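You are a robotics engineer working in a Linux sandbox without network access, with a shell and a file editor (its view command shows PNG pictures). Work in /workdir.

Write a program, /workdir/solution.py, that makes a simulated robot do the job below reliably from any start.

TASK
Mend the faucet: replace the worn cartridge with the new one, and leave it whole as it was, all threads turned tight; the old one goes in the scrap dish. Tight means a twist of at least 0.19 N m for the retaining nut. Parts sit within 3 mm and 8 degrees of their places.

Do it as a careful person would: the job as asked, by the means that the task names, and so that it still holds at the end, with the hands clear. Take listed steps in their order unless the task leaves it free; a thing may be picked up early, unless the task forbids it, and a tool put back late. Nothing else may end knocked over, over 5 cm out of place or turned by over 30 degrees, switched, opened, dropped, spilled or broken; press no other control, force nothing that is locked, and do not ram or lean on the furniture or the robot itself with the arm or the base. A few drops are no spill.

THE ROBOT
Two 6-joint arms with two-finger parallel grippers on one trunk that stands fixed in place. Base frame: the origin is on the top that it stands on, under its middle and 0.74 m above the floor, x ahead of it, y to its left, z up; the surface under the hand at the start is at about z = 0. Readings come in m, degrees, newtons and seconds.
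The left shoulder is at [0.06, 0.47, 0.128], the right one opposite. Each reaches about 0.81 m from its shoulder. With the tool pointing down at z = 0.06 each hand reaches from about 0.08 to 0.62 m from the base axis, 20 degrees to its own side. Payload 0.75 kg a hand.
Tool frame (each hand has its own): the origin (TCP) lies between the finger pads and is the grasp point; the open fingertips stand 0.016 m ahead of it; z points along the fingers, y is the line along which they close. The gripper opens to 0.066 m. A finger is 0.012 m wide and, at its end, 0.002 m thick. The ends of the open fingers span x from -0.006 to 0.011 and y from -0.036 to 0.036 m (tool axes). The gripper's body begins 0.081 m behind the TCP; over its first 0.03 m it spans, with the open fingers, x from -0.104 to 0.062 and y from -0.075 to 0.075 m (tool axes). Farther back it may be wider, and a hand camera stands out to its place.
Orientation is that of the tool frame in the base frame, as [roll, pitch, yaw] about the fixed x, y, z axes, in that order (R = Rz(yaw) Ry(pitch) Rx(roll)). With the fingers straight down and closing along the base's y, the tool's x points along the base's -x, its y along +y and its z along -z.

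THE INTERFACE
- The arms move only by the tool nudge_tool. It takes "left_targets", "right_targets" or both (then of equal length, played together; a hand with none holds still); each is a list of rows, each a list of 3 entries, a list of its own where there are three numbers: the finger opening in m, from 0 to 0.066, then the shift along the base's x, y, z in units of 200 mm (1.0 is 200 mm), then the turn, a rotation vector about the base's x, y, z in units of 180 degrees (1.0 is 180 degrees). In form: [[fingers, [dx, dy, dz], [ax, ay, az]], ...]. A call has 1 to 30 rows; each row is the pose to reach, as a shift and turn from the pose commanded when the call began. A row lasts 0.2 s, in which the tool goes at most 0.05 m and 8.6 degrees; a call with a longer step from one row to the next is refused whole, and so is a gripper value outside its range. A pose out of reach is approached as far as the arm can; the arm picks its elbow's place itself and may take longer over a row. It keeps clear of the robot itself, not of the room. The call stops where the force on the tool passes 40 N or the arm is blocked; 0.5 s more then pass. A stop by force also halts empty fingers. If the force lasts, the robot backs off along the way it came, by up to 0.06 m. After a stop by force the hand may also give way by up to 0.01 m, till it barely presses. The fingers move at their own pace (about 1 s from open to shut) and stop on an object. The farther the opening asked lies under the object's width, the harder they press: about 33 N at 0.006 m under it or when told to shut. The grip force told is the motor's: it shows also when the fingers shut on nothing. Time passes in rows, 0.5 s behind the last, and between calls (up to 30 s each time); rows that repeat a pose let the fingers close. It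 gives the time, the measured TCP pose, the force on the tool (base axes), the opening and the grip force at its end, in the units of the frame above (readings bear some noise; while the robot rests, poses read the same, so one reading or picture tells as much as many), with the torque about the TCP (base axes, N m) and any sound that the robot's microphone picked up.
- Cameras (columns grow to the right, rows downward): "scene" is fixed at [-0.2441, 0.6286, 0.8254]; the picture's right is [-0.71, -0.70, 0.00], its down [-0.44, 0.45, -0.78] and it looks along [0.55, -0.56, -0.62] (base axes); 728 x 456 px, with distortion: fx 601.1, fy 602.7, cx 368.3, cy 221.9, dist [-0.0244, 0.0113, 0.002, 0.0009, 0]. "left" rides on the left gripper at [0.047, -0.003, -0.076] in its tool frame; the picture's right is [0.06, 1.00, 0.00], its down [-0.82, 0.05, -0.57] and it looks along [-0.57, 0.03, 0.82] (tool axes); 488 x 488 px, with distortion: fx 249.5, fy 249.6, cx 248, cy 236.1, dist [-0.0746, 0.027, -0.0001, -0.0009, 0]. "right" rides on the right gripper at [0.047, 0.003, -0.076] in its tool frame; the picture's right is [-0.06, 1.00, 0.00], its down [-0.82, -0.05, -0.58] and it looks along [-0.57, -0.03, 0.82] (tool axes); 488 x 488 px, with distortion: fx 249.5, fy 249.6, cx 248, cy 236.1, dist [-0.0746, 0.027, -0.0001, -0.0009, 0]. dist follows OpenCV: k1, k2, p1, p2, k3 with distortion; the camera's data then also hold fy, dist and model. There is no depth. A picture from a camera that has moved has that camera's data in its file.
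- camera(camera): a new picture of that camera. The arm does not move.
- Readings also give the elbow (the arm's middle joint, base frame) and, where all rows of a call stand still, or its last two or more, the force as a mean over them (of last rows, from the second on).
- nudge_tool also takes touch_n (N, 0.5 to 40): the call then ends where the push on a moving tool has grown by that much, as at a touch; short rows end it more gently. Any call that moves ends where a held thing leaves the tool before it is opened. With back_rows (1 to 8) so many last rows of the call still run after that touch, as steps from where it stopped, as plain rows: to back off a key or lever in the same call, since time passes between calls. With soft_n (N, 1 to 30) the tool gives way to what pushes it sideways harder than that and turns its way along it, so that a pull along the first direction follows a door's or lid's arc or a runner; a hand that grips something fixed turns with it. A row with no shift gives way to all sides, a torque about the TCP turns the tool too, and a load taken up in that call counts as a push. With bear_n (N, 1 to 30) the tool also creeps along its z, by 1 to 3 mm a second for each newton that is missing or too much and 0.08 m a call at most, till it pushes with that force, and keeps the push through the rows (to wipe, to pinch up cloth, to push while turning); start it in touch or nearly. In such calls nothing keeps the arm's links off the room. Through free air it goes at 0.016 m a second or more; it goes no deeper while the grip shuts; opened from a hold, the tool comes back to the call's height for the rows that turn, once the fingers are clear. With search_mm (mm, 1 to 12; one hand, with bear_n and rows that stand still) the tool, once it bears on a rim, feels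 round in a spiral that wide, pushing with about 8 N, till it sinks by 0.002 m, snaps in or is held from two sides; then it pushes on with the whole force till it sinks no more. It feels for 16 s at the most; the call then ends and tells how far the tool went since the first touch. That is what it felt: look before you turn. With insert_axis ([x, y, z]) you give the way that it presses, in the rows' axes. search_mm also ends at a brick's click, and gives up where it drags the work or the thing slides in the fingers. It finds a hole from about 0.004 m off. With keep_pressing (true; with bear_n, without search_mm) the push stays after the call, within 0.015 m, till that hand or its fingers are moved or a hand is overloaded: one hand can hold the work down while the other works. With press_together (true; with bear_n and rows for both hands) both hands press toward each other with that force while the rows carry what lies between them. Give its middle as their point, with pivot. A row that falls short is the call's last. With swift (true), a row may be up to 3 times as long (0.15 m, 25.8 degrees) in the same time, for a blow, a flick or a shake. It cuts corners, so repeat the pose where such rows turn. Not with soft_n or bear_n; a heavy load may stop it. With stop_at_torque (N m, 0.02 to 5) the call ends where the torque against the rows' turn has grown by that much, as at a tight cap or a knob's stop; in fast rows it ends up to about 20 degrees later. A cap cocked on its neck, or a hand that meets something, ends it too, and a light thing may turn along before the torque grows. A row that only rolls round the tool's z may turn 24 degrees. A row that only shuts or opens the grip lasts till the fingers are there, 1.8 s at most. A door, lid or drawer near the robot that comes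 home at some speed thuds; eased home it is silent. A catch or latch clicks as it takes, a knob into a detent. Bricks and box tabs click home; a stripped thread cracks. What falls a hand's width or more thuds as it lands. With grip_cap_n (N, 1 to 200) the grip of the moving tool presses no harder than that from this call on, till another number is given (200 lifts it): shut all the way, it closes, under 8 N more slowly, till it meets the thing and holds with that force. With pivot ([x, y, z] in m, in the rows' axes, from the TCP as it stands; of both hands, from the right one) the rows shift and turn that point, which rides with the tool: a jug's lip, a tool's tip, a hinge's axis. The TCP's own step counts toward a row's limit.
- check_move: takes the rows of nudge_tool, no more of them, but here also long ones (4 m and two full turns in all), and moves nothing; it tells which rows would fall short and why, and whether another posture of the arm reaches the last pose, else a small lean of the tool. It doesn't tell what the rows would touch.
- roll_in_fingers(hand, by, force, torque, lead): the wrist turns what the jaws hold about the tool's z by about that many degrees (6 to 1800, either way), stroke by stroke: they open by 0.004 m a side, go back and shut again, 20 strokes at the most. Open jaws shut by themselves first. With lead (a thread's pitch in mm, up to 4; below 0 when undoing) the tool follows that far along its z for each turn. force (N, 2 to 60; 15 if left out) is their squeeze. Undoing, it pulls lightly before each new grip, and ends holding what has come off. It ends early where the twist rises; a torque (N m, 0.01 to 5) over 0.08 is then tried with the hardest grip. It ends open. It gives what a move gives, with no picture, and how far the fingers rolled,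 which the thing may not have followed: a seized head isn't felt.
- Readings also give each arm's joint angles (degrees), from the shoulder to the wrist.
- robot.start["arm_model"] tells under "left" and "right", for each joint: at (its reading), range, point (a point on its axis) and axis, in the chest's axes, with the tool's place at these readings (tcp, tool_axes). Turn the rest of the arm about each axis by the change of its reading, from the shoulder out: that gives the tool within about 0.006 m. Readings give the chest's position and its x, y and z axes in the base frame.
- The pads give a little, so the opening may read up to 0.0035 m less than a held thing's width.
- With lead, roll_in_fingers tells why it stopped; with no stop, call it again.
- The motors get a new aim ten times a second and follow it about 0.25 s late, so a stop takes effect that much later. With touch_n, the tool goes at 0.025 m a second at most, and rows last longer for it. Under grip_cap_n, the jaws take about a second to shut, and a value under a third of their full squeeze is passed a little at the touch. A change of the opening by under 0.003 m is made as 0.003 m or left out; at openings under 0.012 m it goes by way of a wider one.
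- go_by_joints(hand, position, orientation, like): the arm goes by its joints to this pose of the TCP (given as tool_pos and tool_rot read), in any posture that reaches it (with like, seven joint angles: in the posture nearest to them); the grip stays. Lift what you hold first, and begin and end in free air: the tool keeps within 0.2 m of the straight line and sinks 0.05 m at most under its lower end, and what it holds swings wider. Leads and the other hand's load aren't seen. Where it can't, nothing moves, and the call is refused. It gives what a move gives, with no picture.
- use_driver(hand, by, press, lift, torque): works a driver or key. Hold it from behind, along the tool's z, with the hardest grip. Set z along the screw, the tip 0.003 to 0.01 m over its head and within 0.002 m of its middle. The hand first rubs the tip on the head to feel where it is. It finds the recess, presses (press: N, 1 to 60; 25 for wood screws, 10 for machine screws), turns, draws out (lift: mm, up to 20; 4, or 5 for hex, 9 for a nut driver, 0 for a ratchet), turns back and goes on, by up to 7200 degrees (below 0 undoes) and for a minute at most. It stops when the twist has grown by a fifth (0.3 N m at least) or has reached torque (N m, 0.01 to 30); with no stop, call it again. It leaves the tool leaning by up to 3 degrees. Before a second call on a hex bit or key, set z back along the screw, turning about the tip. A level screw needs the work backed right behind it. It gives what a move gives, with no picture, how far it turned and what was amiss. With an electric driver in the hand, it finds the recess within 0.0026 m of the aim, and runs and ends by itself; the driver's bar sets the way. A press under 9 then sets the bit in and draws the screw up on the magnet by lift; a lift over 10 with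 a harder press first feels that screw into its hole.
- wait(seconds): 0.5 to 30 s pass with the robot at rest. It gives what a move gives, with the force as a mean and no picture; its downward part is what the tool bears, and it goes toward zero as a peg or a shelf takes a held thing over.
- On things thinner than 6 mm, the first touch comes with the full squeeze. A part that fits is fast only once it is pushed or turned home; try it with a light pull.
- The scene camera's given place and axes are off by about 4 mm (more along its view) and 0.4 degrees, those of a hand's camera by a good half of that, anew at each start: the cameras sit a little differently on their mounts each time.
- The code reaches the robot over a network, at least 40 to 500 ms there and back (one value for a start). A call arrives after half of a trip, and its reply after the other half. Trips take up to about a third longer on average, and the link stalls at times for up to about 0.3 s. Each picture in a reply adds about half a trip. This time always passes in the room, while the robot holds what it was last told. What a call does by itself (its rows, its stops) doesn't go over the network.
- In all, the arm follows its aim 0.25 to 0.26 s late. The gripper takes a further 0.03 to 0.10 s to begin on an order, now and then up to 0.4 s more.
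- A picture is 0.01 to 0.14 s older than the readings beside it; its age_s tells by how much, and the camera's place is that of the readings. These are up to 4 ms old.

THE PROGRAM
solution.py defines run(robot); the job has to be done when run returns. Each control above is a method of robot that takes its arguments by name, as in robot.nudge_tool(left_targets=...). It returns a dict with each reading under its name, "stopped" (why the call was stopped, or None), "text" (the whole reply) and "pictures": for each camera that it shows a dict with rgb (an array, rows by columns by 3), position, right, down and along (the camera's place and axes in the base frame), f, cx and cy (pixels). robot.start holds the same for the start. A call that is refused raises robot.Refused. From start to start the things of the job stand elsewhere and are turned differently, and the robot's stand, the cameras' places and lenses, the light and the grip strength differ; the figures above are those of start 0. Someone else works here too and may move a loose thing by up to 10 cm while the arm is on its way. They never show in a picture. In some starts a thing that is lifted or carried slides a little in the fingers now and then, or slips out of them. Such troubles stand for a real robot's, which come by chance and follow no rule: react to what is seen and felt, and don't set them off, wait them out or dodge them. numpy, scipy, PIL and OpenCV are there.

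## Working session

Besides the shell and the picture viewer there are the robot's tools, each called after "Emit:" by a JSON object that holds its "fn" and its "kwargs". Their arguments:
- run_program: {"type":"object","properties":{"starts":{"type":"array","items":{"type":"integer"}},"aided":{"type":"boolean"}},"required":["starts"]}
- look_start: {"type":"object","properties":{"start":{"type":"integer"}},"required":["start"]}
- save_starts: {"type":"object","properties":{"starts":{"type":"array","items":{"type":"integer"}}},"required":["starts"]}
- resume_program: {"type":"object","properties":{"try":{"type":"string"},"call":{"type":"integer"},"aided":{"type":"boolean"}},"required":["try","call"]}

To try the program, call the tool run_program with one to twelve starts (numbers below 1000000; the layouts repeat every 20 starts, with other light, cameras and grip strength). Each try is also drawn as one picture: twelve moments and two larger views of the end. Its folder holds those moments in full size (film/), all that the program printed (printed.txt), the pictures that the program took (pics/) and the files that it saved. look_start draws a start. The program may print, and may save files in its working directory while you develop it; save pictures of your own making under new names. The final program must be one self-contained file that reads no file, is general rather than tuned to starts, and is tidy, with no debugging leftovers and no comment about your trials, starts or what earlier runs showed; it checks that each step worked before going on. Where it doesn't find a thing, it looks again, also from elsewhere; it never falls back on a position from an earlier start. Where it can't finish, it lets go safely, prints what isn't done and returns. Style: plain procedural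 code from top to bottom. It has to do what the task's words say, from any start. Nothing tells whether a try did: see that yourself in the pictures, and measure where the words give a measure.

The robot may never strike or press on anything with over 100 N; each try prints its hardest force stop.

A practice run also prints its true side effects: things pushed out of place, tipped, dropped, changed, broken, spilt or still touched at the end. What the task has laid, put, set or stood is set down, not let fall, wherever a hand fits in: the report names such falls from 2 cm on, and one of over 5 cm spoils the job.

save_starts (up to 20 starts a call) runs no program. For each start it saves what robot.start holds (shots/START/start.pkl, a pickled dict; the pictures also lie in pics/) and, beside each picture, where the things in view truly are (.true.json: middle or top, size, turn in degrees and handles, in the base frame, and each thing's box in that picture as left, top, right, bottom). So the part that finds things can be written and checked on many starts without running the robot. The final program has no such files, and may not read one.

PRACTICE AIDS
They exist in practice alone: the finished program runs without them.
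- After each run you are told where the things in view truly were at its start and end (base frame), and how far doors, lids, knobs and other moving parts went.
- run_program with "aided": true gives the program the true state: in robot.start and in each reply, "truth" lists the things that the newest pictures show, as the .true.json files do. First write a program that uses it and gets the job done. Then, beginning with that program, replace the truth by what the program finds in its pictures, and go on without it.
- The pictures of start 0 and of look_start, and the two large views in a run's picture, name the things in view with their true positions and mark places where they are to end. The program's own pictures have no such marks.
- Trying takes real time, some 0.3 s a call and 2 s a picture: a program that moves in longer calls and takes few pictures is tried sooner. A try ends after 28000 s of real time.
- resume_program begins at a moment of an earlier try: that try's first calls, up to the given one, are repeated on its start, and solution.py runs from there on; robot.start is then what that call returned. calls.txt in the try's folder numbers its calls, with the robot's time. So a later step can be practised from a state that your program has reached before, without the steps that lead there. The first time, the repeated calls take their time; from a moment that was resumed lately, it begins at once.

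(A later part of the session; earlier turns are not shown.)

```bash
cd /workdir/dev; wc -l src/*.py; cat src/10_base.py; cat src/20_vision.py
```

```text
  354 src/10_base.py
   85 src/20_vision.py
  134 src/25_things.py
   90 src/30_travel.py
  123 src/35_seeing.py
  174 src/40_handling.py
   91 src/45_nut.py
  151 src/50_job.py
 1202 total
"""Replaces the faucet's worn cartridge with the new one.

Each hand first calibrates its arm from its own pictures. The right hand takes the faucet apart
and puts it together again; the left one brings the new cartridge into the right one's reach.
Things are found by matching their edges in the hand cameras' pictures. Lengths are in metres.
"""
import cv2
import numpy as np
from scipy.optimize import least_squares
from scipy.spatial.transform import Rotation

UP = np.array([0.0, 0.0, 1.0])
JOINTS = [0, 1, 3, 4, 5, 6]                              # the readings that belong to real joints
BAND = np.radians([0.30, 0.48, 0.45, 0.09, 0.12, 0.28])  # how far friction lets each joint trail
GIVE = np.radians([0.30, 0.24, 0.24, 0.0, 0.0, 0.0])     # how far each joint yields to one N m
WRIST = 0.2                                              # from the TCP back to the wrist
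REACH = 0.59                                             # from the shoulder to the wrist, at most
ELBOW = 0.085                                            # how far the upper arm may lean toward a side wall
OPEN = 0.066


# ---------------------------------------------------------------- poses: (rotation matrix, place)

def turn(vector):
    return cv2.Rodrigues(np.asarray(vector, float))[0]


def turn_between(new, old):
    return Rotation.from_matrix(new @ old.T).as_rotvec()


def yawed(yaw):
    return turn(UP * np.radians(yaw))


def yaw_of(rot):
    return np.degrees(np.arctan2(rot[1, 0], rot[0, 0]))


def tilt_of(rot):
    return np.degrees(np.arccos(np.clip(rot[2, 2], -1, 1)))


def down(yaw, lean=0.0):
    """Fingers down, the camera looking toward yaw; lean swings the fingers that way."""
    return yawed(yaw) @ turn([0, -np.radians(lean), 0]) @ np.diag([-1.0, 1.0, -1.0])


def chain(outer, inner):
    return outer[0] @ inner[0], outer[1] + outer[0] @ inner[1]


def undo(pose):
    return pose[0].T, -pose[0].T @ pose[1]


def raised(pose, height):
    return pose[0], pose[1] + UP * height


def square_up(matrix):
    u, _, v = np.linalg.svd(matrix)
    return u @ v


# ---------------------------------------------------------------- the arm's geometry

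def read_pose(reply, hand):
    rot = Rotation.from_euler("xyz", reply[hand + "_tool_rot"], degrees=True).as_matrix()
    return rot, np.array(reply[hand + "_tool_pos"], float)


def camera_pose(picture):
    axes = np.array([picture["right"], picture["down"], picture["along"]]).T
    return square_up(axes), np.array(picture["position"], float)


def make_arm(robot, hand):
    """All that is known of one arm and of what it has seen, in its own calibrated frame."""
    start = robot.start
    model, chest = start["arm_model"][hand], np.array(start["chest position"])
    axes = np.array(model["axis"])[JOINTS]
    arm = dict(robot=robot, hand=hand, axes=axes / np.linalg.norm(axes, axis=1, keepdims=True),
               points=np.array(model["point"])[JOINTS] + chest, at=np.radians(model["at"])[JOINTS],
               limits=np.radians(model["range"])[JOINTS], tcp=np.array(model["tcp"]) + chest,
               tool=square_up(np.array(model["tool_axes"]).T),
               camera=chain(undo(read_pose(start, hand)), camera_pose(start["pictures"][hand])),
               offset=np.zeros(6), mount=np.zeros(6), sag=np.zeros(6), table=0.0,
               opening=OPEN, push=0.0, held=None, stack={}, things={})
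    note(arm, start)
    arm["aim"] = arm["q"] + sag(arm, arm["q"])
    return arm


def forward(arm, q):
    """The tool's pose at these joint angles, and the Jacobian."""
    rot, pos, axes, points = np.eye(3), np.zeros(3), [], []
    for axis, point, angle in zip(arm["axes"], arm["points"], q - arm["at"]):
        axes.append(rot @ axis)
        points.append(rot @ point + pos)
        rot = rot @ turn(axis * angle)
        pos = points[-1] - rot @ point
    tcp = rot @ arm["tcp"] + pos
    return rot @ arm["tool"], tcp, np.vstack([np.cross(axes, tcp - np.array(points)).T, np.array(axes).T])


def inverse(arm, pose, q):
    """Joint angles near q that give the pose, or None."""
    for _ in range(60):
        rot, pos, jacobian = forward(arm, q)
        miss = np.r_[pose[1] - pos, turn_between(pose[0], rot)]
        if np.abs(miss).max() < 1e-6:
            return q
        step = np.linalg.solve(jacobian.T @ jacobian + 1e-6 * np.eye(6), jacobian.T @ miss)
        q = q + step / max(1.0, np.abs(step).max() / 0.4)
    return None


def stretch(arm, rot, pos):
    """The wrist's distance from the shoulder."""
    return np.linalg.norm(pos - WRIST * rot[..., 2] - arm["points"][1], axis=-1)


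def posture(arm, rot, pos):
    """Roughly, the shoulder's two angles and the elbow's angle at a tool pose."""
    way, length = pos - WRIST * rot[:, 2] - arm["points"][1], stretch(arm, rot, pos)
    bend = np.arccos(min(length / 0.606, 1))
    return np.arctan2(way[1], way[0]) * arm["axes"][0][2], np.arccos(way[2] / length) - bend - 0.18, 2 * bend + 0.19


def elbow_out(q):
    """How far the upper arm leans out beside the shoulder."""
    return -0.306 * np.sin(q[0]) * np.sin(q[1])


def within_reach(arm, pose):
    """The pose, with the fingers leaning outward if it is too far off and inward if it is too near."""
    rot, pos = pose
    side = np.cross(pos - arm["points"][0], UP)
    for _ in range(60):
        q = posture(arm, rot, pos)
        lean = int(stretch(arm, rot, pos) > REACH + 0.005) - int(q[1] < 0 and elbow_out(q) > ELBOW)
        if not lean:
            break
        rot = turn(side / np.linalg.norm(side) * 0.015 * lean) @ rot
    return rot, pos


def in_range(arm, q, margin):
    return q is not None and (abs(q - arm["offset"] - arm["limits"].mean(1)) < np.ptp(arm["limits"], axis=1) / 2 - margin).all()


def solve(arm, pose):
    """The true joint angles for a pose, with the elbow up and the wrist bent down, or None."""
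    q = np.r_[posture(arm, *pose), 0.0, 0.0, 0.0]
    rot, _, jacobian = forward(arm, q)
    (x, y, z), axes = rot.T @ pose[0][:, 2], rot.T @ jacobian[3:]
    q[3:5] = np.arctan2(y * axes[1, 4], x * axes[1, 4]) * axes[2, 3], np.arctan2(np.hypot(x, y), z)
    q[5] = np.radians(yaw_of(forward(arm, q)[0].T @ pose[0])) * axes[2, 5]
    q = inverse(arm, pose, q)
    return q if in_range(arm, q, 0.15) and q[4] > 0.25 else None


def note(arm, reply):
    """Keeps a reply; the pose in it is read more finely than the joints."""
    q = np.radians(reply[arm["hand"] + "_joint angles"])[JOINTS]
    exact = inverse(arm, read_pose(reply, arm["hand"]), q)
    arm["reply"], arm["q"] = reply, q if exact is None else exact
    return reply


def reading(arm, name):
    return arm["reply"][arm["hand"] + "_" + name]


def joints(arm):
    return arm["q"] + arm["offset"]


def tool(arm):
    return forward(arm, joints(arm))[:2]


# ---------------------------------------------------------------- moving

def sag(arm, q):
    """How far the command has to lead the joints to bear the arm's weight."""
    reach = np.hypot(*(forward(arm, q)[1] - arm["points"][0])[:2])
    return arm["sag"] + np.radians([0, -0.65 - 3.5 * (reach - 0.33), -0.45, 0, 0, 0])


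def play(arm, path, free=True, push=0.0, hold=0, **options):
    """Runs through true joint angles, each led by its friction, pushing down with push newtons.

    In free air, what the joints still miss corrects the sag. Tells whether the path was run whole;
    a stop that wasn't asked for is a mishap, and so is the loss of what the hand holds.
    """
    if not all(in_range(arm, q, 0.06) for q in path):
        raise RuntimeError("a place is out of the %s arm's reach" % arm["hand"])
    for first in range(0, len(path), 27):
        part = [q - arm["offset"] for q in path[first:first + 27]]
        start, (rot0, pos0, jacobian), rows = arm["q"], forward(arm, arm["aim"]), []
        leads = BAND * np.clip(np.gradient([start] + part, axis=0)[1:] * len(part) / np.radians(0.1), -1, 1)
        for q, lead, force in zip(part, leads, np.linspace(arm["push"], push, len(part) + 1)[1:]):
            aim = q + sag(arm, q) + lead - GIVE * jacobian[2] * force
            rot, pos, _ = forward(arm, aim)
            rows.append(np.r_[(pos - pos0) / 0.2, turn_between(rot, rot0) / np.pi])
        lead_in = int(max(np.linalg.norm(rows[0][:3]) / 0.23, np.linalg.norm(rows[0][3:]) / 0.045))
        rows = [rows[0] * (i + 1) / (lead_in + 1) for i in range(lead_in)] + rows + rows[-1:] * hold
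        targets = [[arm["opening"], row[:3].tolist(), row[3:].tolist()] for row in rows]
        stop = note(arm, arm["robot"].nudge_tool(**{arm["hand"] + "_targets": targets}, **options))["stopped"]
        arm["aim"], arm["push"] = (arm["q"], 0.0) if stop else (aim, push)
        if arm["held"] and reading(arm, "width") < arm["width"] - 0.003:
            raise RuntimeError("the %s slipped in the fingers" % arm["held"])
        if stop and not options:
            raise RuntimeError("the %s arm was stopped (%s)" % (arm["hand"], stop))
        if stop:
            return False
        if free:
            went, slack = arm["q"] - start, aim - arm["q"] - sag(arm, arm["q"])
            slid = (went * lead > 0) & (abs(went) > np.radians(0.15))
            change = np.where(slid, 0.4 * (slack - lead), 0.7 * (slack - np.clip(slack, -BAND, BAND)))
            arm["sag"] = arm["sag"] + np.clip(change, -0.015, 0.015)
    return True


def move(arm, pose, step=0.02, free=True):
    """Moves the tool along a straight line, step metres a row."""
    rot0, pos0 = tool(arm)
    spin = turn_between(pose[0], rot0)
    count = int(max(np.linalg.norm(pose[1] - pos0) / step, np.linalg.norm(spin) / np.radians(6))) + 1
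    path = [joints(arm)]
    while len(path) <= count and path[-1] is not None:
        part = len(path) / count
        path.append(inverse(arm, within_reach(arm, (turn(spin * part) @ rot0, pos0 + (pose[1] - pos0) * part)), path[-1]))
    play(arm, path[1:], free)


def sweep(arm, start, end):
    """Evenly spaced joint angles from start to end, near enough to each other for rows."""
    poses = [forward(arm, q) for q in np.linspace(start, end, 9)]
    pace = max(max(np.linalg.norm(b[1] - a[1]) / 0.03, np.linalg.norm(turn_between(b[0], a[0])) / np.radians(7))
               for a, b in zip(poses, poses[1:]))
    return list(np.linspace(start, end, int(8 * pace) + 2)[1:])


def settle(arm, pose, within=0.0008):
    """Works the tool onto a nearby pose; joints that would only stick are left alone."""
    weight = np.array([1, 1, 0.5, 0.05, 0.05, 0.05])
    for _ in range(5):
        q = joints(arm)
        rot, pos, jacobian = forward(arm, q)
        miss = np.r_[pose[1] - pos, turn_between(pose[0], rot)]
        if np.linalg.norm(miss[:2]) < within and abs(miss[2]) < 2 * within and np.linalg.norm(miss[3:]) < 20 * within:
            return
        if np.linalg.norm(miss[:3]) > 0.012:
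            raise RuntimeError("something is in the %s hand's way" % arm["hand"])
        loose = abs(np.linalg.solve(jacobian, miss)) > np.radians([0.2, 0.3, 0.35, 0, 0, 0.4])
        q[loose] += np.linalg.lstsq(jacobian[:, loose] * weight[:, None], miss * weight, rcond=None)[0]
        play(arm, [q], hold=1)


def fingers(arm, opening):
    """Opens or shuts the fingers and tells their width."""
    arm["opening"] = opening
    note(arm, arm["robot"].nudge_tool(**{arm["hand"] + "_targets": [[opening, [0, 0, 0], [0, 0, 0]]] * 3}))
    return reading(arm, "width")


# ---------------------------------------------------------------- pictures and calibration

def look(arm):
    picture = arm["robot"].camera(camera=arm["hand"])["pictures"][arm["hand"]]
    exact = inverse(arm, chain(camera_pose(picture), undo(arm["camera"])), arm["q"])
    view = dict(rgb=picture["rgb"], q=arm["q"] if exact is None else exact,
                dist=np.array(picture.get("dist", np.zeros(5)), float),
                lens=np.array([[picture["f"], 0, picture["cx"]], [0, picture.get("fy", picture["f"]), picture["cy"]], [0, 0, 1]]))
    view["rot"], view["pos"] = true_camera(arm, view["q"])
    return view


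def true_camera(arm, q):
    rot, pos = arm["camera"]
    return chain(forward(arm, q + arm["offset"]), (rot @ turn(arm["mount"][:3]), pos + arm["mount"][3:]))


def project(view, points):
    local = (points - view["pos"]) @ view["rot"]
    k1, k2, p1, p2, k3 = view["dist"]
    depth = np.maximum(local[..., 2], 1e-3)
    x, y = local[..., 0] / depth, local[..., 1] / depth
    r = np.minimum(x * x + y * y, 3.0)
    gain = 1 + r * (k1 + r * (k2 + r * k3))
    flat = np.stack([x * gain + 2 * p1 * x * y + p2 * (r + 2 * x * x), y * gain + 2 * p2 * x * y + p1 * (r + 2 * y * y)], -1)
    return flat * view["lens"].diagonal()[:2] + view["lens"][:2, 2]


def camera_rays(view, pixels):
    pixels = np.asarray(pixels, float).reshape(-1, 1, 2)
    flat = cv2.undistortPointsIter(pixels, view["lens"], view["dist"], None, None, (3, 20, 1e-8)).reshape(-1, 2)
    rays = np.c_[flat, np.ones(len(flat))]
    return rays / np.linalg.norm(rays, axis=1, keepdims=True)


def match_views(views):
    """Pairs of rays that show the same spot: first view, second view, first ray, second ray."""
    bright = np.median([view["rgb"].max(2) for view in views], 0)
    no_fingers = cv2.erode((bright > 0.45 * np.percentile(bright, 75)).astype(np.uint8), np.ones((9, 9)))
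    sift = cv2.SIFT_create(2000, contrastThreshold=0.01, enable_precise_upscale=True)
    found, pairs = [], []
    for view in views:
        spots, codes = sift.detectAndCompute(cv2.cvtColor(view["rgb"], cv2.COLOR_RGB2GRAY), no_fingers)
        found.append((camera_rays(view, [spot.pt for spot in spots]), np.sqrt(codes / codes.sum(1, keepdims=True))))
    for i, (rays_a, codes_a) in enumerate(found):
        for j, (rays_b, codes_b) in enumerate(found[:i]):
            gap = np.sqrt(np.maximum(2 - 2 * codes_a @ codes_b.T, 0))
            best, two = gap.argmin(1), np.partition(gap, 1, axis=1)
            a = np.flatnonzero((two[:, 0] < 0.75 * two[:, 1]) & (gap.argmin(0)[best] == np.arange(len(best))))
            pairs.append(np.c_[np.full(len(a), i), np.full(len(a), j), rays_a[a], rays_b[best[a]]])
    pairs = np.vstack(pairs)
    return pairs[:, 0].astype(int), pairs[:, 1].astype(int), pairs[:, 2:5], pairs[:, 5:]


def calibrate(arm, views):
    """Fits the joints' offsets, the camera's mount and the table's height to overlapping views."""
    first, second, rays_a, rays_b = match_views(views)

    def misses(x):
        arm["offset"], arm["mount"], arm["table"] = np.r_[0, x[:5]], x[5:11], x[11]
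        rot, pos = map(np.array, zip(*[true_camera(arm, view["q"]) for view in views]))
        a, b = np.einsum("nij,nj->ni", rot[first], rays_a), np.einsum("nij,nj->ni", rot[second], rays_b)
        base = pos[second] - pos[first]
        plane_a, plane_b = np.cross(base, a), np.cross(base, b)
        across = (plane_a * b).sum(1) / np.sqrt((plane_a ** 2).sum(1) + (plane_b ** 2).sum(1))
        spot = pos[first] + a * (x[11] - pos[first, 2:]) / np.minimum(a[:, 2:], -0.05) - pos[second]
        along = (np.cross(b, spot) * plane_b).sum(1) / np.linalg.norm(spot, axis=1) / np.linalg.norm(plane_b, axis=1)
        return 250 * across, 180 * along, np.maximum(a[:, 2], b[:, 2]) < -0.5

    spread = np.r_[np.radians([0.7, 0.7, 4, 0.7, 4, 0.25, 0.25, 0.25]), 0.002, 0.002, 0.002, 0.01]
    x = np.zeros(12)
    for scale, flat in [(4, 0), (2, 0), (1, 0), (0.5, 0), (0.4, 4), (0.4, 2), (0.4, 1), (0.3, 0.6), (0.3, 0.4), (0.3, 0.4)]:
        across, along, steep = misses(x)
        weight = 1 / (1 + (across / scale) ** 2 / 4)
        on_table = steep * weight / (1 + (along / flat) ** 2 / 4) / flat if flat else 0 * weight

        def cost(y):
            across, along, _ = misses(y * spread)
            return np.r_[across * weight / scale / 2, along * on_table / 2, y]

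        x = least_squares(cost, x / spread, max_nfev=4).x * spread
    across, along, steep = misses(x)
    for view in views:
        view["rot"], view["pos"] = true_camera(arm, view["q"])
    return int((abs(across) < 0.7).sum()), int((steep & (abs(across) < 0.7) & (abs(along) < 0.8)).sum())


# ---------------------------------------------------------------- finding things by their edges

def circle(radius, z, count=48):
    """Samples of an edge, in each row a point, the edge's direction and how far it lies aside as a round side's outline."""
    a = np.arange(count) * 2 * np.pi / count
    return np.c_[radius * np.cos(a), radius * np.sin(a), np.full(count, z), -np.sin(a), np.cos(a), 0 * a, 0 * a]


def stroke(start, end, count=6, aside=0.0):
    way = np.subtract(end, start)
    return np.c_[start + np.outer((np.arange(count) + 0.5) / count, way), np.tile([*way / np.linalg.norm(way), aside], (count, 1))]


def outline(radius, foot, top, count):
    return np.vstack([stroke([0, 0, foot], [0, 0, top], count, side * radius) for side in (1, -1)])


def rectangle(x, y, z, count=6):
    corners = np.array([[x, y, z], [-x, y, z], [-x, -y, z], [x, -y, z]])
    return np.vstack([stroke(corners[i - 1], corners[i], count) for i in range(4)])


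def shifted(model, x, y, z):
    return model + [x, y, z, 0, 0, 0, 0]


def edges(view, blur):
    """Edge strength against its surroundings, as a vector of twice the edge's angle."""
    if blur not in view:
        image = cv2.GaussianBlur(np.sqrt(view["rgb"].astype(np.float32) + 6), (0, 0), blur)
        gx, gy = cv2.Sobel(image, -1, 1, 0), cv2.Sobel(image, -1, 0, 1)
        twice = np.dstack([(gy * gy - gx * gx).sum(2), -2 * (gx * gy).sum(2)])
        strength = np.sqrt(np.linalg.norm(twice, axis=2)) + 1e-6
        view[blur] = twice / (strength * (cv2.GaussianBlur(strength, (0, 0), 2 * blur + 1) + 1.0 / blur))[..., None]
    return view[blur]


def agreement(views, model, rots, places, blur):
    """How well the model's edges lie on the pictures' edges, for many poses at once."""
    middles = model[:, :3] @ np.swapaxes(rots, -1, -2) + places[:, None]
    points, ways, total = middles, model[:, 3:6] @ np.swapaxes(rots, -1, -2), 0
    for view in views:
        if model[:, 6].any():
            aside = np.cross(ways, middles - view["pos"])
            points = middles + aside * model[:, 6:] / np.linalg.norm(aside, axis=2, keepdims=True)
        pixels = project(view, points)
        dx, dy = np.moveaxis(project(view, points + 0.0005 * ways) - pixels, -1, 0)
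        seen = cv2.remap(edges(view, blur), pixels.astype(np.float32), None, cv2.INTER_LINEAR)
        total = total + ((seen[..., 0] * (dx * dx - dy * dy) + seen[..., 1] * 2 * dx * dy) / (dx * dx + dy * dy + 1e-9)).mean(1)
    return total / len(views)


def fit(views, model, pose, spread, axes=np.eye(3)):
    """The best pose near the given one, and its score. spread: the likely shift along and turn about the axes."""
    rng = np.random.default_rng(0)
    mean, shape = np.zeros(6), np.eye(6)
    for blur in (2.0, 2.0, 1.2, 1.2, 0.7, 0.7, 0.7, 0.7):
        draws = mean + rng.normal(size=(300, 6)) @ shape
        steps = draws * spread
        rots = Rotation.from_rotvec(steps[:, 3:] @ axes.T).as_matrix() @ pose[0]
        places = pose[1] + steps[:, :3] @ axes.T
        scores = agreement(views, model, rots, places, blur)
        best = np.argsort(0.004 * (draws ** 2 * (np.array(spread) > 0)).sum(1) - scores)[:20]
        mean, shape = draws[best].mean(0), 1.2 * np.linalg.cholesky(np.cov(draws[best].T) + 1e-4 * np.eye(6)).T
    return (rots[best[0]], places[best[0]]), scores[best[0]]


def grid(middle, half, step):
    across = np.arange(-half, half + step / 2, step)
    return np.array([[x, y, 0] for x in across for y in across]) + middle


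def scan(views, model, places, step, yaws, tilt=0, loose=False):
    """The best pose with this tilt among these places and yaws, and its score; if loose, any height and tilt near them."""
    rots = [yawed(yaw) @ turn([0, np.radians(tilt), 0]) for yaw in yaws]
    scores = np.array([np.concatenate([agreement(views, model, rot, some, 400 * step)
                                       for some in np.array_split(places, len(places) // 1000 + 1)]) for rot in rots])
    spread, found = [step / 2, step / 2, step * loose, 0.1 * loose, 0.1 * loose, np.radians(np.ptp(yaws[:2])) / 2], []
    for _ in range(4):
        i, j = np.unravel_index(scores.argmax(), scores.shape)
        found.append(fit(views, model, (rots[i], places[j]), spread))
        scores[max(i - 1, 0):i + 2, np.linalg.norm(places - places[j], axis=1) < 2.5 * step] = -1
    return max(found, key=lambda pair: pair[1])
```

```bash
cd /workdir/dev; cat src/25_things.py; cat src/30_travel.py
```

```text
# ---------------------------------------------------------------- the things, each from the middle of its foot

# The faucet's parts from the bottom up, and the height at which each one sits.
SEATS = {"cartridge": 0.105, "ring": 0.145, "nut": 0.123, "shroud": 0.126, "handle": 0.169}
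THREAD = 0.0046      # how much higher the nut sits on the start of its thread
BLOCK = 0.0305       # the height of the block that the faucet stands on
DISH = 0.004         # the height of the dish's floor
SOCKET = np.vstack([circle(0.0215, 0.128), circle(0.018, 0.128)])
NECK = np.vstack([circle(0.012, 0.0596, 32), rectangle(0.0057, 0.0037, 0.0843)])
EDGES = {
    "faucet": shifted(rectangle(0.1193, 0.0644, BLOCK, 12), -0.05, 0, 0),
    "dish": rectangle(0.0637, 0.0535, 0.027, 10),
    "card": np.vstack([stroke([-0.2115, y, z], [0.2115, y, z], 14) for y, z in [(-0.097, 0), (0.047, 0.265)]]
                      + [stroke([x, -0.097, 0], [x, 0.047, 0.265], 10) for x in (-0.2115, 0.2115)]),
    "cartridge": np.vstack([circle(0.0175, 0.0402), circle(0.0122, 0.041, 24), NECK]),
    "ring": np.vstack([circle(0.0194, 0.008), circle(0.0125, 0.0075, 32)]),
    "nut": np.vstack([circle(0.0255, 0.0325), circle(0.0127, 0.032, 32)]),
    "shroud": np.vstack([circle(0.0295, 0.033), circle(0.0135, 0.032, 32)]),
    "handle": np.vstack([circle(0.013, 0.028), circle(0.0158, 0.0245, 16),
                         stroke([-0.0725, 0.008, 0.0358], [-0.0725, -0.008, 0.0358])]
                        + [stroke([-0.02, y, 0.0268], [-0.0725, y, 0.0358], 14) for y in (0.008, -0.008)]
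                        + [shifted(circle(0.002, 0.0282, 8), 0, y, 0) for y in (0.00295, -0.00295)])}

# The edges of parts that lean, lie or stand on their heads, by their tilt.
LEANING = -28
WHOLE_CARTRIDGE = np.vstack([circle(0.0175, 0, 16), circle(0.0175, 0.04, 24), circle(0.012, 0.0596, 16), outline(0.0175, 0, 0.04, 16),
                             outline(0.012, 0.041, 0.0596, 8), outline(0.0055, 0.062, 0.084, 8)])
TILTED = {
    **{(name, tilt): EDGES[name] for name in SEATS for tilt in (0, LEANING)},
    ("cartridge", LEANING): WHOLE_CARTRIDGE,
    ("cartridge", 90): WHOLE_CARTRIDGE,
    ("nut", 90): np.vstack([circle(0.025, 0, 32), circle(0.025, 0.0325, 32), outline(0.025, 0, 0.0325, 16)]),
    ("nut", 180): np.vstack([circle(0.0255, 0), circle(0.0222, 0, 32), circle(0.0127, 0.031, 24)]),
    ("shroud", 90): np.vstack([circle(0.0295, 0, 32), circle(0.0295, 0.033, 32), outline(0.0295, 0, 0.033, 16)]),
    ("shroud", 180): np.vstack([circle(0.029, 0), circle(0.0135, 0.032, 32)])}

FIXED = ("table", "robot", "side walls")

# The room that things take, as upright rounded boxes: x, y, half length, half width, rounding, top.
BOXES = {
    "table": [[0, 0, 1, 1, 0, 0]],
    "robot": [[0, 0, 0, 0, 0.03, 1], [0, 0, 0, 0, 0.06, 0.1], [0.06, 0.47, 0, 0, 0.1, 0.15], [0.06, -0.47, 0, 0, 0.1, 0.15]],
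    "side walls": [[0, -0.7, 1, 0.1, 0, 1], [0, 0.7, 1, 0.1, 0, 1]],
    "wall behind the card": [[0.51, 0, 0.4, 1, 0, 1]],
    "faucet": [[-0.05, 0, 0.12, 0.065, 0, BLOCK], [0, 0, 0, 0, 0.027, 0.129], [-0.08, 0, 0.06, 0, 0.012, 0.125]],
    "dish": [[0.063 * s, 0, 0, 0.055, 0.003, 0.028] for s in (1, -1)] + [[0, 0.053 * s, 0.065, 0, 0.003, 0.028] for s in (1, -1)],
    "card": [[0, 0.012 * i, 0.212, 0.097 - 0.012 * i, 0, 0.0442 * (i + 1)] for i in range(6)],
    "scrap": [[0, 0, 0, 0, 0.03, 0.09]],
    "spare": [[0, 0, 0, 0, 0.021, 0.084]],
    "cartridge": [[0, 0, 0, 0, 0.021, 0.04], [0, 0, 0, 0, 0.012, 0.084]],
    "ring": [[0, 0, 0, 0, 0.02, 0.008]],
    "nut": [[0, 0, 0, 0, 0.026, 0.033]],
    "shroud": [[0, 0, 0, 0, 0.03, 0.034]],
    "handle": [[0, 0, 0, 0, 0.016, 0.028], [-0.035, 0, 0, 0, 0.016, 0.034], [-0.062, 0, 0, 0, 0.016, 0.039]]}

# The room that half a hand takes, as balls in the tool frame: x, y, z, radius, share of the opening in y.
BALLS = np.array([[0.002, 0.003, 0.008, 0.009, 0.5], [0, 0.008, -0.015, 0.018, 0.5], [0, 0.012, -0.045, 0.028, 0.5],
                  [0, 0.055, -0.083, 0.025, 0], [0, 0, -0.085, 0.03, 0], [0.047, 0, -0.08, 0.016, 0],
                  [-0.06, 0, -0.12, 0.03, 0], [-0.098, 0, -0.11, 0.03, 0], [0, 0, -0.13, 0.045, 0], [0, 0, -0.19, 0.045, 0]])

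# How a part is taken: the height on its axis that comes between the pads, the fingers' opening before and their
# width after shutting, and the tool's yaws and leans against the part, the handiest first.
ANY_WAY = [180, 150, 210, 120, 240, 90, 270, 60, 300, 30, 330, 0]
STRAIGHT = {
    "handle": dict(height=0.014, opening=0.055, width=0.0278, yaws=[180, 0], leans=[0]),
    "shroud": dict(height=0.017, opening=OPEN, width=0.0572, yaws=ANY_WAY, leans=[0]),
    "nut": dict(height=0.017, opening=OPEN, width=0.0496, yaws=ANY_WAY, leans=[0]),
    "ring": dict(height=0.0118, opening=0.06, width=0.038, yaws=ANY_WAY, leans=[0]),
    "cartridge": dict(height=0.074, opening=0.04, width=0.007, yaws=[180, 0], leans=[0])}
SLANTED = {name: dict(grip, leans=[35, 55, 0, -35, 145, -125]) for name, grip in STRAIGHT.items()}
SLANTED["cartridge"].update(height=0.057, opening=0.055, width=0.0226, yaws=ANY_WAY)
PADS = 0.006         # how far ahead of the TCP the pads hold a part


def grasp_of(grip, yaw, lean):
    """The tool's pose in the frame of the part that it grips."""
    return down(yaw, lean), UP * grip["height"] - PADS * down(yaw, lean)[:, 2]


def edges_of(name, pose):
    tilts = [tilt for part, tilt in TILTED if part == name]
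    return TILTED[name, min(tilts, key=lambda tilt: abs(abs(tilt) - tilt_of(pose[0])))] if tilts else EDGES[name]


def upright(pose):
    return tilt_of(pose[0]) < 10


def foot_height(name, tilt):
    """How high the middle of a tilted part's foot is over what the part rests on."""
    radius, height = {"cartridge": (0.0175, 0)}.get(name, BOXES[name][0][4:])
    return radius * abs(np.sin(np.radians(tilt))) + height * max(-np.cos(np.radians(tilt)), 0)


def in_dish(arm, places):
    rot, pos = arm["things"]["dish"]
    return (abs((places - pos) @ rot)[..., :2] < [0.06, 0.05]).all(-1)


def ground(arm, places):
    """How high over the table a part rests at these places."""
    rot, pos = arm["things"]["faucet"]
    return BLOCK * (abs((places - pos) @ rot + [0.05, 0, 0])[..., :2] < [0.12, 0.065]).all(-1) + DISH * in_dish(arm, places)


def off_axis(arm, place):
    """How far a place is from the faucet's axis."""
    return np.linalg.norm((place - arm["things"]["faucet"][1])[:2])


def seat(arm, name):
    """Where a part sits on the faucet, or is to be put on it."""
    return raised(arm["things"]["faucet"], arm["stack"].get(name, SEATS[name] + THREAD * (name == "nut")))


def pose_of(arm, name):
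    return seat(arm, name) if name in arm["stack"] else arm["things"][name]


def faucet_top(arm):
    """The edges that show on top of the faucet as it now stands: those of the topmost part, and all."""
    if not arm["stack"]:
        return SOCKET, SOCKET
    name, height = list(arm["stack"].items())[-1]
    own = shifted(EDGES[name], 0, 0, height)
    return own, own if name in ("cartridge", "handle") else np.vstack([own, shifted(NECK, 0, 0, SEATS["cartridge"])])


def top_of(arm, name):
    """How high a thing reaches; for the faucet, with the parts that are on it."""
    own = pose_of(arm, name)[1][2] + max(box[5] for box in BOXES[name])
    return max([own] + [top_of(arm, part) for part in arm["stack"] if name == "faucet"])


# ---------------------------------------------------------------- keeping clear

MARGIN = 0.02


def clearance(arm, poses, skip=(), floor=-1.0, opening=None):
    """For each tool pose, the least gap from the hand and its load to what is taller than floor and isn't in skip."""
    half = BALLS[:, :3] + np.outer(BALLS[:, 4], [0, max(arm["opening"] if opening is None else opening, reading(arm, "width")), 0])
    points, balls, discs = np.vstack([half, half * [1, -1, 1]]), np.tile(BALLS[:, 3], (len(poses), 2)), np.zeros(2 * len(half))
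    rots, places = map(np.array, zip(*poses))
    if arm["held"]:
        rot, pos = arm["in hand"]
        rims = np.array([[x, y, z, radius] for x, y, _, _, radius, top in BOXES[arm["held"]] for z in (0, top)])
        dips = np.outer(np.linalg.norm((rots @ rot)[:, :2, 2], axis=1), rims[:, 3])
        points, balls, discs = np.vstack([points, rims[:, :3] @ rot.T + pos]), np.c_[balls, dips], np.r_[discs, rims[:, 3]]
    points = points @ np.swapaxes(rots, 1, 2) + places[:, None]
    least = np.ones(len(poses))
    for name in {*arm["things"], *arm["stack"]} - set(skip):
        rot, pos = pose_of(arm, name)
        local = (points - pos) @ rot
        for x, y, length, width, rounding, top in BOXES[name]:
            if top > floor:
                aside = np.linalg.norm(np.maximum(abs(local[..., :2] - [x, y]) - [length, width], 0), axis=2) - rounding - discs
                beyond = np.maximum(local[..., 2] - top, -local[..., 2] * (name in SEATS))
                least = np.minimum(least, (np.hypot(np.maximum(aside, 0), np.maximum(beyond, 0)) - balls).min(1))
    return least


def room(arm, pose, skip=(), floor=-1.0, opening=None):
    """The least gap at a tool pose; below zero where the arm can't take it."""
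    gap = min(clearance(arm, [pose], skip, floor, opening)[0], 2 * (ELBOW - elbow_out(posture(arm, *pose))))
    q = solve(arm, pose) if gap > 0 and stretch(arm, *pose) < REACH else None
    return -1.0 if q is None else min(gap, 0.05 * (np.pi - abs(q[5])))


def route(arm, pose):
    """The lowest safe way across to over a pose, as the tool pose to rise to and joint angles, or None."""
    here, plans = tool(arm), []
    for height in max(here[1][2], pose[1][2]) + np.arange(0, 0.3, 0.015):
        over_here, over_there = [within_reach(arm, (rot, np.r_[pos[:2], height])) for rot, pos in (here, pose)]
        start, end = inverse(arm, over_here, joints(arm)), solve(arm, over_there)
        if height > 0.36 or start is None or end is None:
            break
        for corner in ((start + end) / 2, np.r_[start[:5], end[5]], np.r_[end[:5], start[5]]):
            path = sweep(arm, start, corner) + sweep(arm, corner, end)
            gap = clearance(arm, [forward(arm, q)[:2] for q in [start] + path]).min()
            plans.append((min(gap, 3 * (ELBOW + 0.009 - max(map(elbow_out, path))), MARGIN), -len(plans), over_here, path))
        if max(plans)[0] == MARGIN:
            break
    if plans and max(plans)[0] > min(0.003, clearance(arm, [here], floor=0.5)[0] - 0.003):
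        return max(plans)[2:]


def travel(arm, pose):
    """Takes the tool to a pose: straight up, across, and straight down."""
    over_here, path = route(arm, pose) or (None, None)
    if not path:
        raise RuntimeError("the %s hand finds no free way" % arm["hand"])
    if over_here[1][2] > tool(arm)[1][2] + 0.004:
        move(arm, over_here)
    play(arm, path)
    if over_here[1][2] > pose[1][2] + 0.004:
        move(arm, pose)


def roomiest(options, gap, enough, what):
    """The first option whose gap is enough, or else the one with the widest gap."""
    best, widest = None, 0.003
    for option in options:
        width = gap(option)
        if width > widest:
            best, widest = option, width
        if width >= enough:
            break
    if best is None:
        raise RuntimeError("there is no room " + what)
    return best


def bearing(arm, pos):
    """The direction from the shoulder to a place."""
    return np.degrees(np.arctan2(*(pos - arm["points"][0])[1::-1]))


def own_side(arm, x, y, z, yaw, lean):
    """A pose given for the right hand, mirrored if it is the left one's."""
    side = -np.sign(arm["points"][0][1])
    return down(side * yaw, lean), np.array([x, side * y, z])
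```

```bash
cd /workdir/dev; cat src/35_seeing.py; cat src/40_handling.py
```

```text
# ---------------------------------------------------------------- keeping track of the things

HOME = (0.30, -0.42, 0.28, 0, 0)
SURVEY = [(0.28, -0.38, 0.27, -30, -10), (0.26, -0.27, 0.27, 20, 0), (0.30, -0.18, 0.27, 0, 0),
          (0.27, -0.06, 0.26, 10, 10), (0.18, -0.06, 0.26, 60, -10), (0.19, -0.14, 0.26, 90, 10),
          (0.30, -0.10, 0.26, 140, -10), (0.34, -0.27, 0.25, 100, -15), (0.30, -0.31, 0.16, 50, 0),
          (0.26, -0.33, 0.15, -10, -5)]

# How each thing is searched for: the grid's step, the turns from its last yaw, and the score that counts as seen.
SEARCH = {"faucet": (0.008, np.arange(-180, 180, 6), 0.35), "dish": (0.008, np.arange(-90, 90, 10), 0.4),
          "card": (0.01, np.arange(-30, 31, 3), 0.25), "cartridge": (0.003, np.arange(-75, 90, 30), 0.42),
          "ring": (0.004, np.zeros(1), 0.5), "nut": (0.004, np.zeros(1), 0.5), "shroud": (0.004, np.zeros(1), 0.5),
          "handle": (0.004, np.arange(-180, 180, 8), 0.45)}


def swing(arm, pose):
    """Goes by the joints to a pose, high over everything."""
    play(arm, sweep(arm, joints(arm), solve(arm, pose)))


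def survey(arm):
    """Looks over the arm's half of the table and calibrates the arm on what it sees."""
    views = []
    for place in SURVEY:
        swing(arm, own_side(arm, *place))
        views.append(look(arm))
    if calibrate(arm, views)[0] < 100:
        raise RuntimeError("the %s camera sees too little to calibrate its arm" % arm["hand"])
    for name in FIXED:
        arm["things"][name] = np.eye(3), UP * arm["table"]
    return views


def spot(arm, views, name, near, half, yaw=-90):
    """The likeliest pose of an upright thing that the views show around a place."""
    step, turns, _ = SEARCH[name]
    model = np.vstack([EDGES[name][::2], faucet_top(arm)[1][::6]]) if name == "faucet" else EDGES[name][::2]
    return scan(views, model, grid([near[0], near[1], arm["table"]], half, step), step, yaw + turns)[0]


def spot_loose(arm, views, name, near, half):
    """The likeliest pose and score of a part that may stand, lean or lie anywhere around a place, or hang on the faucet."""
    step, turns, _ = SEARCH[name]
    places, found = grid([near[0], near[1], arm["table"]], half, step), []
    places = places[abs(places[:, 0] - 0.26) < 0.32]
    places[:, 2] += ground(arm, places)
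    for other in arm["things"].keys() & {*SEATS, "scrap", "spare"} - {name}:
        places = places[np.linalg.norm(places - arm["things"][other][1], axis=1) > 0.025]
    on_faucet = np.vstack([grid(seat(arm, name)[1] + UP * height, 0.016, step) for height in np.arange(-step, 0.04, step)])
    for tilt in [tilt for part, tilt in TILTED if part == name]:
        feet = np.vstack([places + UP * foot_height(name, tilt)] + [on_faucet] * (tilt < 90))
        pose, score = scan(views, TILTED[name, tilt][::2], feet, step, np.arange(0, 360, 10) if tilt % 180 else turns, tilt, tilt == LEANING)
        if tilt != LEANING or 14 < tilt_of(pose[0]) < 50:
            found.append((pose, score * (0.85 if tilt == LEANING else 1)))
    return max(found, key=lambda pair: pair[1])


def sight(arm, name, views, spread):
    """Corrects a thing's pose from close views, its height too if there are several; tells whether it is there."""
    pose = arm["things"][name]
    own = model = edges_of(name, pose)
    twist, enough = np.radians(np.ptp(SEARCH[name][1][:2])) / 2 * spread / 0.004, SEARCH[name][2]
    if name == "faucet":
        pose = fit(views, model, pose, [spread, spread, 0, 0, 0, 5 * spread])[0][0], pose[1]
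        (own, model), twist = faucet_top(arm), 0
    elif not upright(pose):
        twist, enough, spread = 20 * spread, 0.35, spread + 0.002
    pose, _ = fit(views, model, pose, [spread, spread, spread * (len(views) > 1), 0, 0, twist])
    there = agreement(views, own, pose[0], pose[1][None], 0.7)[0] >= enough
    if there:
        arm["things"][name] = pose
    return there


def look_from(arm, viewpoints):
    """A view from each viewpoint, which is a list of poses: from the first of them that the hand can get to."""
    views = [look(arm)]
    for poses in viewpoints:
        pose = next((pose for pose in poses if room(arm, pose) > MARGIN and route(arm, pose)), None)
        if pose:
            travel(arm, pose)
            views.append(look(arm))
    return views[1:] or views


def search(arm, name, wide):
    """Looks for a thing that isn't at its place: from several sides around it, or over the arm's half of the table."""
    (rot, place), middle = pose_of(arm, name), np.array([0.3, 0.4 * arm["points"][0][1], 0.0])
    if wide:
        views = look_from(arm, [[own_side(arm, *viewpoint)] for viewpoint in SURVEY[:8]])
    else:
        views = look_from(arm, [[within_reach(arm, (down(yaw), (place + share * (middle - place)) * [1, 1, 0] + yawed(yaw) @ [-0.05, 0, 0.28]))
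                                 for share in np.arange(0, 1.1, 0.2)] for yaw in bearing(arm, place) + np.array([70, -10, -100])])
    near, half = (middle, 0.4) if wide else (place, 0.16)
    if name not in SEATS:
        arm["things"][name] = spot(arm, views, name, near, half, yaw_of(rot))
        return
    if off_axis(arm, place) < 0.08:
        faucet = arm["things"]["faucet"]
        arm["things"]["faucet"] = spot(arm, views, "faucet", faucet[1], 0.04, yaw_of(faucet[0]))
    pose, score = spot_loose(arm, views, name, near, half)
    if score < 0.55 and not wide:
        return search(arm, name, wide=True)
    if upright(pose) and off_axis(arm, pose[1]) < 0.004 and abs(pose[1][2] - seat(arm, name)[1][2]) < 0.01:
        arm["stack"][name] = seat(arm, name)[1][2] - arm["things"]["faucet"][1][2]
        arm["things"].pop(name, None)
    else:
        arm["stack"].pop(name, None)
        arm["things"][name] = pose


def visit(arm, name, viewpoint):
    """Goes to the pose that viewpoint() gives and finds the thing from there, searching where it has moved."""
    for searches in range(3):
        if searches:
            search(arm, name, wide=searches > 1)
        travel(arm, viewpoint())
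        view = look(arm)
        if sight(arm, name, [view], 0.004):
            return view
    raise RuntimeError("the %s isn't found" % name)


# ---------------------------------------------------------------- taking and putting

# How far over its seat a part is lined up, and how far over it the part may stop and still count as on it.
ENTRY = {"cartridge": 0.028, "ring": 0.024, "nut": 0.03, "shroud": 0.035, "handle": 0.025}
SEATED = {"cartridge": 0.008, "ring": 0.008, "nut": 0.003, "shroud": 0.004, "handle": 0.008}


def grip_room(arm, name, pose, grip, grasp):
    """The room for a grasp of a part at this pose and, if the grip is the one for mounting it, on the faucet too."""
    hand, faucet = chain(pose, grasp), ["faucet", name, *arm["stack"]]
    skip = faucet if pose[1][2] > arm["table"] + 0.09 else [name]
    if clearance(arm, [hand], skip, opening=grip["opening"])[0] < -0.004:
        return -1.0
    here = room(arm, hand, skip, ground(arm, pose[1]), grip["opening"])
    return min(here, room(arm, chain(seat(arm, name), grasp), faucet)) if grip is STRAIGHT[name] else here


def room_to_take(arm, name, pose):
    return max(grip_room(arm, name, pose, STRAIGHT[name], grasp_of(STRAIGHT[name], yaw, 0)) for yaw in STRAIGHT[name]["yaws"])


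def choose_grasp(arm, name):
    """The handiest grasp that has room; a slanted one is handy where the wrist bends least."""
    pose, grip, options = pose_of(arm, name), arm["grip"], []
    easy = pose[0].T @ down(bearing(arm, pose[1]), 15)
    for lean in grip["leans"]:
        options += sorted([grasp_of(grip, yaw, lean) for yaw in grip["yaws"]],
                          key=lambda grasp: (grip is SLANTED[name]) * np.linalg.norm(grasp[0] - easy))
    return roomiest(options, lambda grasp: grip_room(arm, name, pose, grip, grasp), MARGIN, "to take the " + name)


def over(arm, name, pose):
    """The pose, raised till the fingers and what they hold are well above a thing."""
    hangs = np.linalg.norm(arm["in hand"][1]) if arm["held"] else 0.016
    return within_reach(arm, raised(pose, max(top_of(arm, name) + hangs + MARGIN + 0.002 - pose[1][2], 0.03)))


def straddle(arm, name):
    """Brings the open fingers down around a part."""
    def viewpoint():
        arm["grasp"] = choose_grasp(arm, name)
        return over(arm, thing, chain(pose_of(arm, name), arm["grasp"]))

    thing, arm["opening"] = "faucet" if name in arm["stack"] else name, arm["grip"]["opening"]
    view = visit(arm, thing, viewpoint)
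    move(arm, over(arm, thing, chain(pose_of(arm, name), arm["grasp"])))
    move(arm, chain(pose_of(arm, name), arm["grasp"]), step=0.008)
    if not sight(arm, thing, [view, look(arm)], 0.001):
        raise RuntimeError("the %s isn't between the fingers" % name)
    settle(arm, chain(pose_of(arm, name), arm["grasp"]))


def shut_on(arm, name):
    arm["width"] = fingers(arm, 0)
    if abs(arm["width"] - arm["grip"]["width"]) > 0.003:
        raise RuntimeError("the fingers don't shut on the " + name)


def note_grip(arm, name):
    """Notes how a part that is still in its place sits in the shut fingers."""
    (rot, pos), pose = tool(arm), pose_of(arm, name)
    if arm["grip"] is STRAIGHT["cartridge"]:
        pose = yawed((yaw_of(rot) - yaw_of(pose[0]) + 90) % 180 - 90) @ pose[0], pose[1]
    seen, score = fit([look(arm)], edges_of(name, pose), pose, [0.001, 0.001, 0.001 * (name in arm["stack"]), 0, 0, 0.03 * (name == "handle")])
    arm["held"], arm["in hand"] = name, chain(undo((rot, pos)), seen if score > 0.3 else pose)
    arm["stack"].pop(name, None)
    arm["things"].pop(name, None)


def check_grip(arm, view):
    """Measures anew how the held part sits in the fingers, in which it may have slid."""
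    hand, name = tool(arm), arm["held"]
    pose, score = fit([view], EDGES[name], chain(hand, arm["in hand"]), [0.002, 0.001, 0.004, 0, 0, 0.02 * (name == "handle")], hand[0])
    if score > 0.3:
        arm["in hand"] = chain(undo(hand), pose)


def let_go(arm, opening):
    """Takes the push off the hand, then opens it."""
    arm["held"] = None
    play(arm, [joints(arm)], free=False)
    fingers(arm, opening)


def lift_clear(arm, name=None):
    """Rises slowly and straight till the hand and its load are above a thing, or above the faucet if they are on it."""
    place = tool(arm)[1]
    on_faucet = off_axis(arm, place) < 0.04 and place[2] > arm["table"] + 0.11
    move(arm, over(arm, name or ("faucet" if on_faucet else "table"), tool(arm)), step=0.006)


def pick(arm, name, grips=STRAIGHT):
    """Takes a part from where it is and lifts it."""
    arm["grip"] = grips[name]
    straddle(arm, name)
    if name == "nut" and name in arm["stack"]:
        unscrew(arm)
    shut_on(arm, name)
    note_grip(arm, name)
    lift_clear(arm)


def lower(arm, pose, press):
    """Lowers the held part toward a pose till the arm trails by press; tells how far above the pose that is."""
    goal = chain(pose, undo(arm["in hand"]))
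    height = tool(arm)[1][2] - goal[1][2]
    for aim in np.linspace(height, -press - 0.001, int(height / 0.008) + 3)[1:]:
        move(arm, raised(goal, aim), step=0.003, free=False)
        height = tool(arm)[1][2] - goal[1][2]
        if height - aim > press:
            break
    return height


def set_down(arm, pose, on="table"):
    """Puts the held part down at a pose and withdraws the hand."""
    name, goal = arm["held"], chain(pose, undo(arm["in hand"]))
    travel(arm, over(arm, on, goal))
    move(arm, raised(goal, 0.01), step=0.008)
    lower(arm, pose, 0.003)
    arm["things"][name] = pose[0], np.r_[chain(tool(arm), arm["in hand"])[1][:2], pose[1][2]]
    let_go(arm, arm["grip"]["opening"])
    lift_clear(arm, name)


def stands(arm, places, turns):
    """Poses for the held part at these places, with the tool turned by so much from the arm's direction.

    The part stands, unless it is held upside down: then it can only be brought to lie.
    """
    hand = arm["in hand"][0].T
    back = yawed(np.degrees(np.arctan2(hand[0, 1], hand[1, 1])))
    ahead, _, up = back @ hand[:, 2]
    tilt = 90 * np.sign(ahead) * (up > 0)
    return [(yawed(bearing(arm, place) + by) @ turn([0, np.radians(tilt), 0]) @ back, place + UP * foot_height(arm["held"], tilt))
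            for place in places for by in turns]


def free_places(arm):
    """Places on the table, but not in the dish, the nearest to the hand first."""
    places = grid([0.3, 0, arm["table"]], 0.44, 0.02)
    places = places[(abs(places[:, 0] - 0.3) < 0.21) & (ground(arm, places) == 0)]
    return places[np.argsort(np.linalg.norm(places - tool(arm)[1], axis=1))]


def standing_room(arm, pose):
    return room(arm, chain(pose, undo(arm["in hand"])), floor=0, opening=OPEN)


def park(arm):
    """Stands the held part on a free place of the table, on the arm's own side and well within its reach."""
    shoulder = arm["points"][0]
    places = [place for place in free_places(arm) if place[1] / shoulder[1] > 0.32 and np.linalg.norm(place - shoulder) < 0.47]
    set_down(arm, roomiest(stands(arm, places, (0, 60, -60, 120, -120)), lambda pose: standing_room(arm, pose), 0.03, "for the " + arm["held"]))


def peek(arm):
    """A pose from which the camera sees the faucet's top past the held part."""
    rot, pos = chain(seat(arm, arm["held"]), undo(arm["in hand"]))
    return over(arm, "faucet", (rot, pos - 0.04 * rot[:, 0]))


def mount(arm):
    """Lowers the held part onto its seat on the faucet and keeps hold of it."""
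    name = arm["held"]
    check_grip(arm, visit(arm, "faucet", lambda: peek(arm)))
    goal = chain(seat(arm, name), undo(arm["in hand"]))
    move(arm, over(arm, "faucet", goal))
    move(arm, raised(goal, ENTRY[name]), step=0.006)
    settle(arm, raised(goal, ENTRY[name]), 0.0005)
    if lower(arm, seat(arm, name), 0.005) > SEATED[name]:
        raise RuntimeError("the %s doesn't go onto its seat" % name)
```

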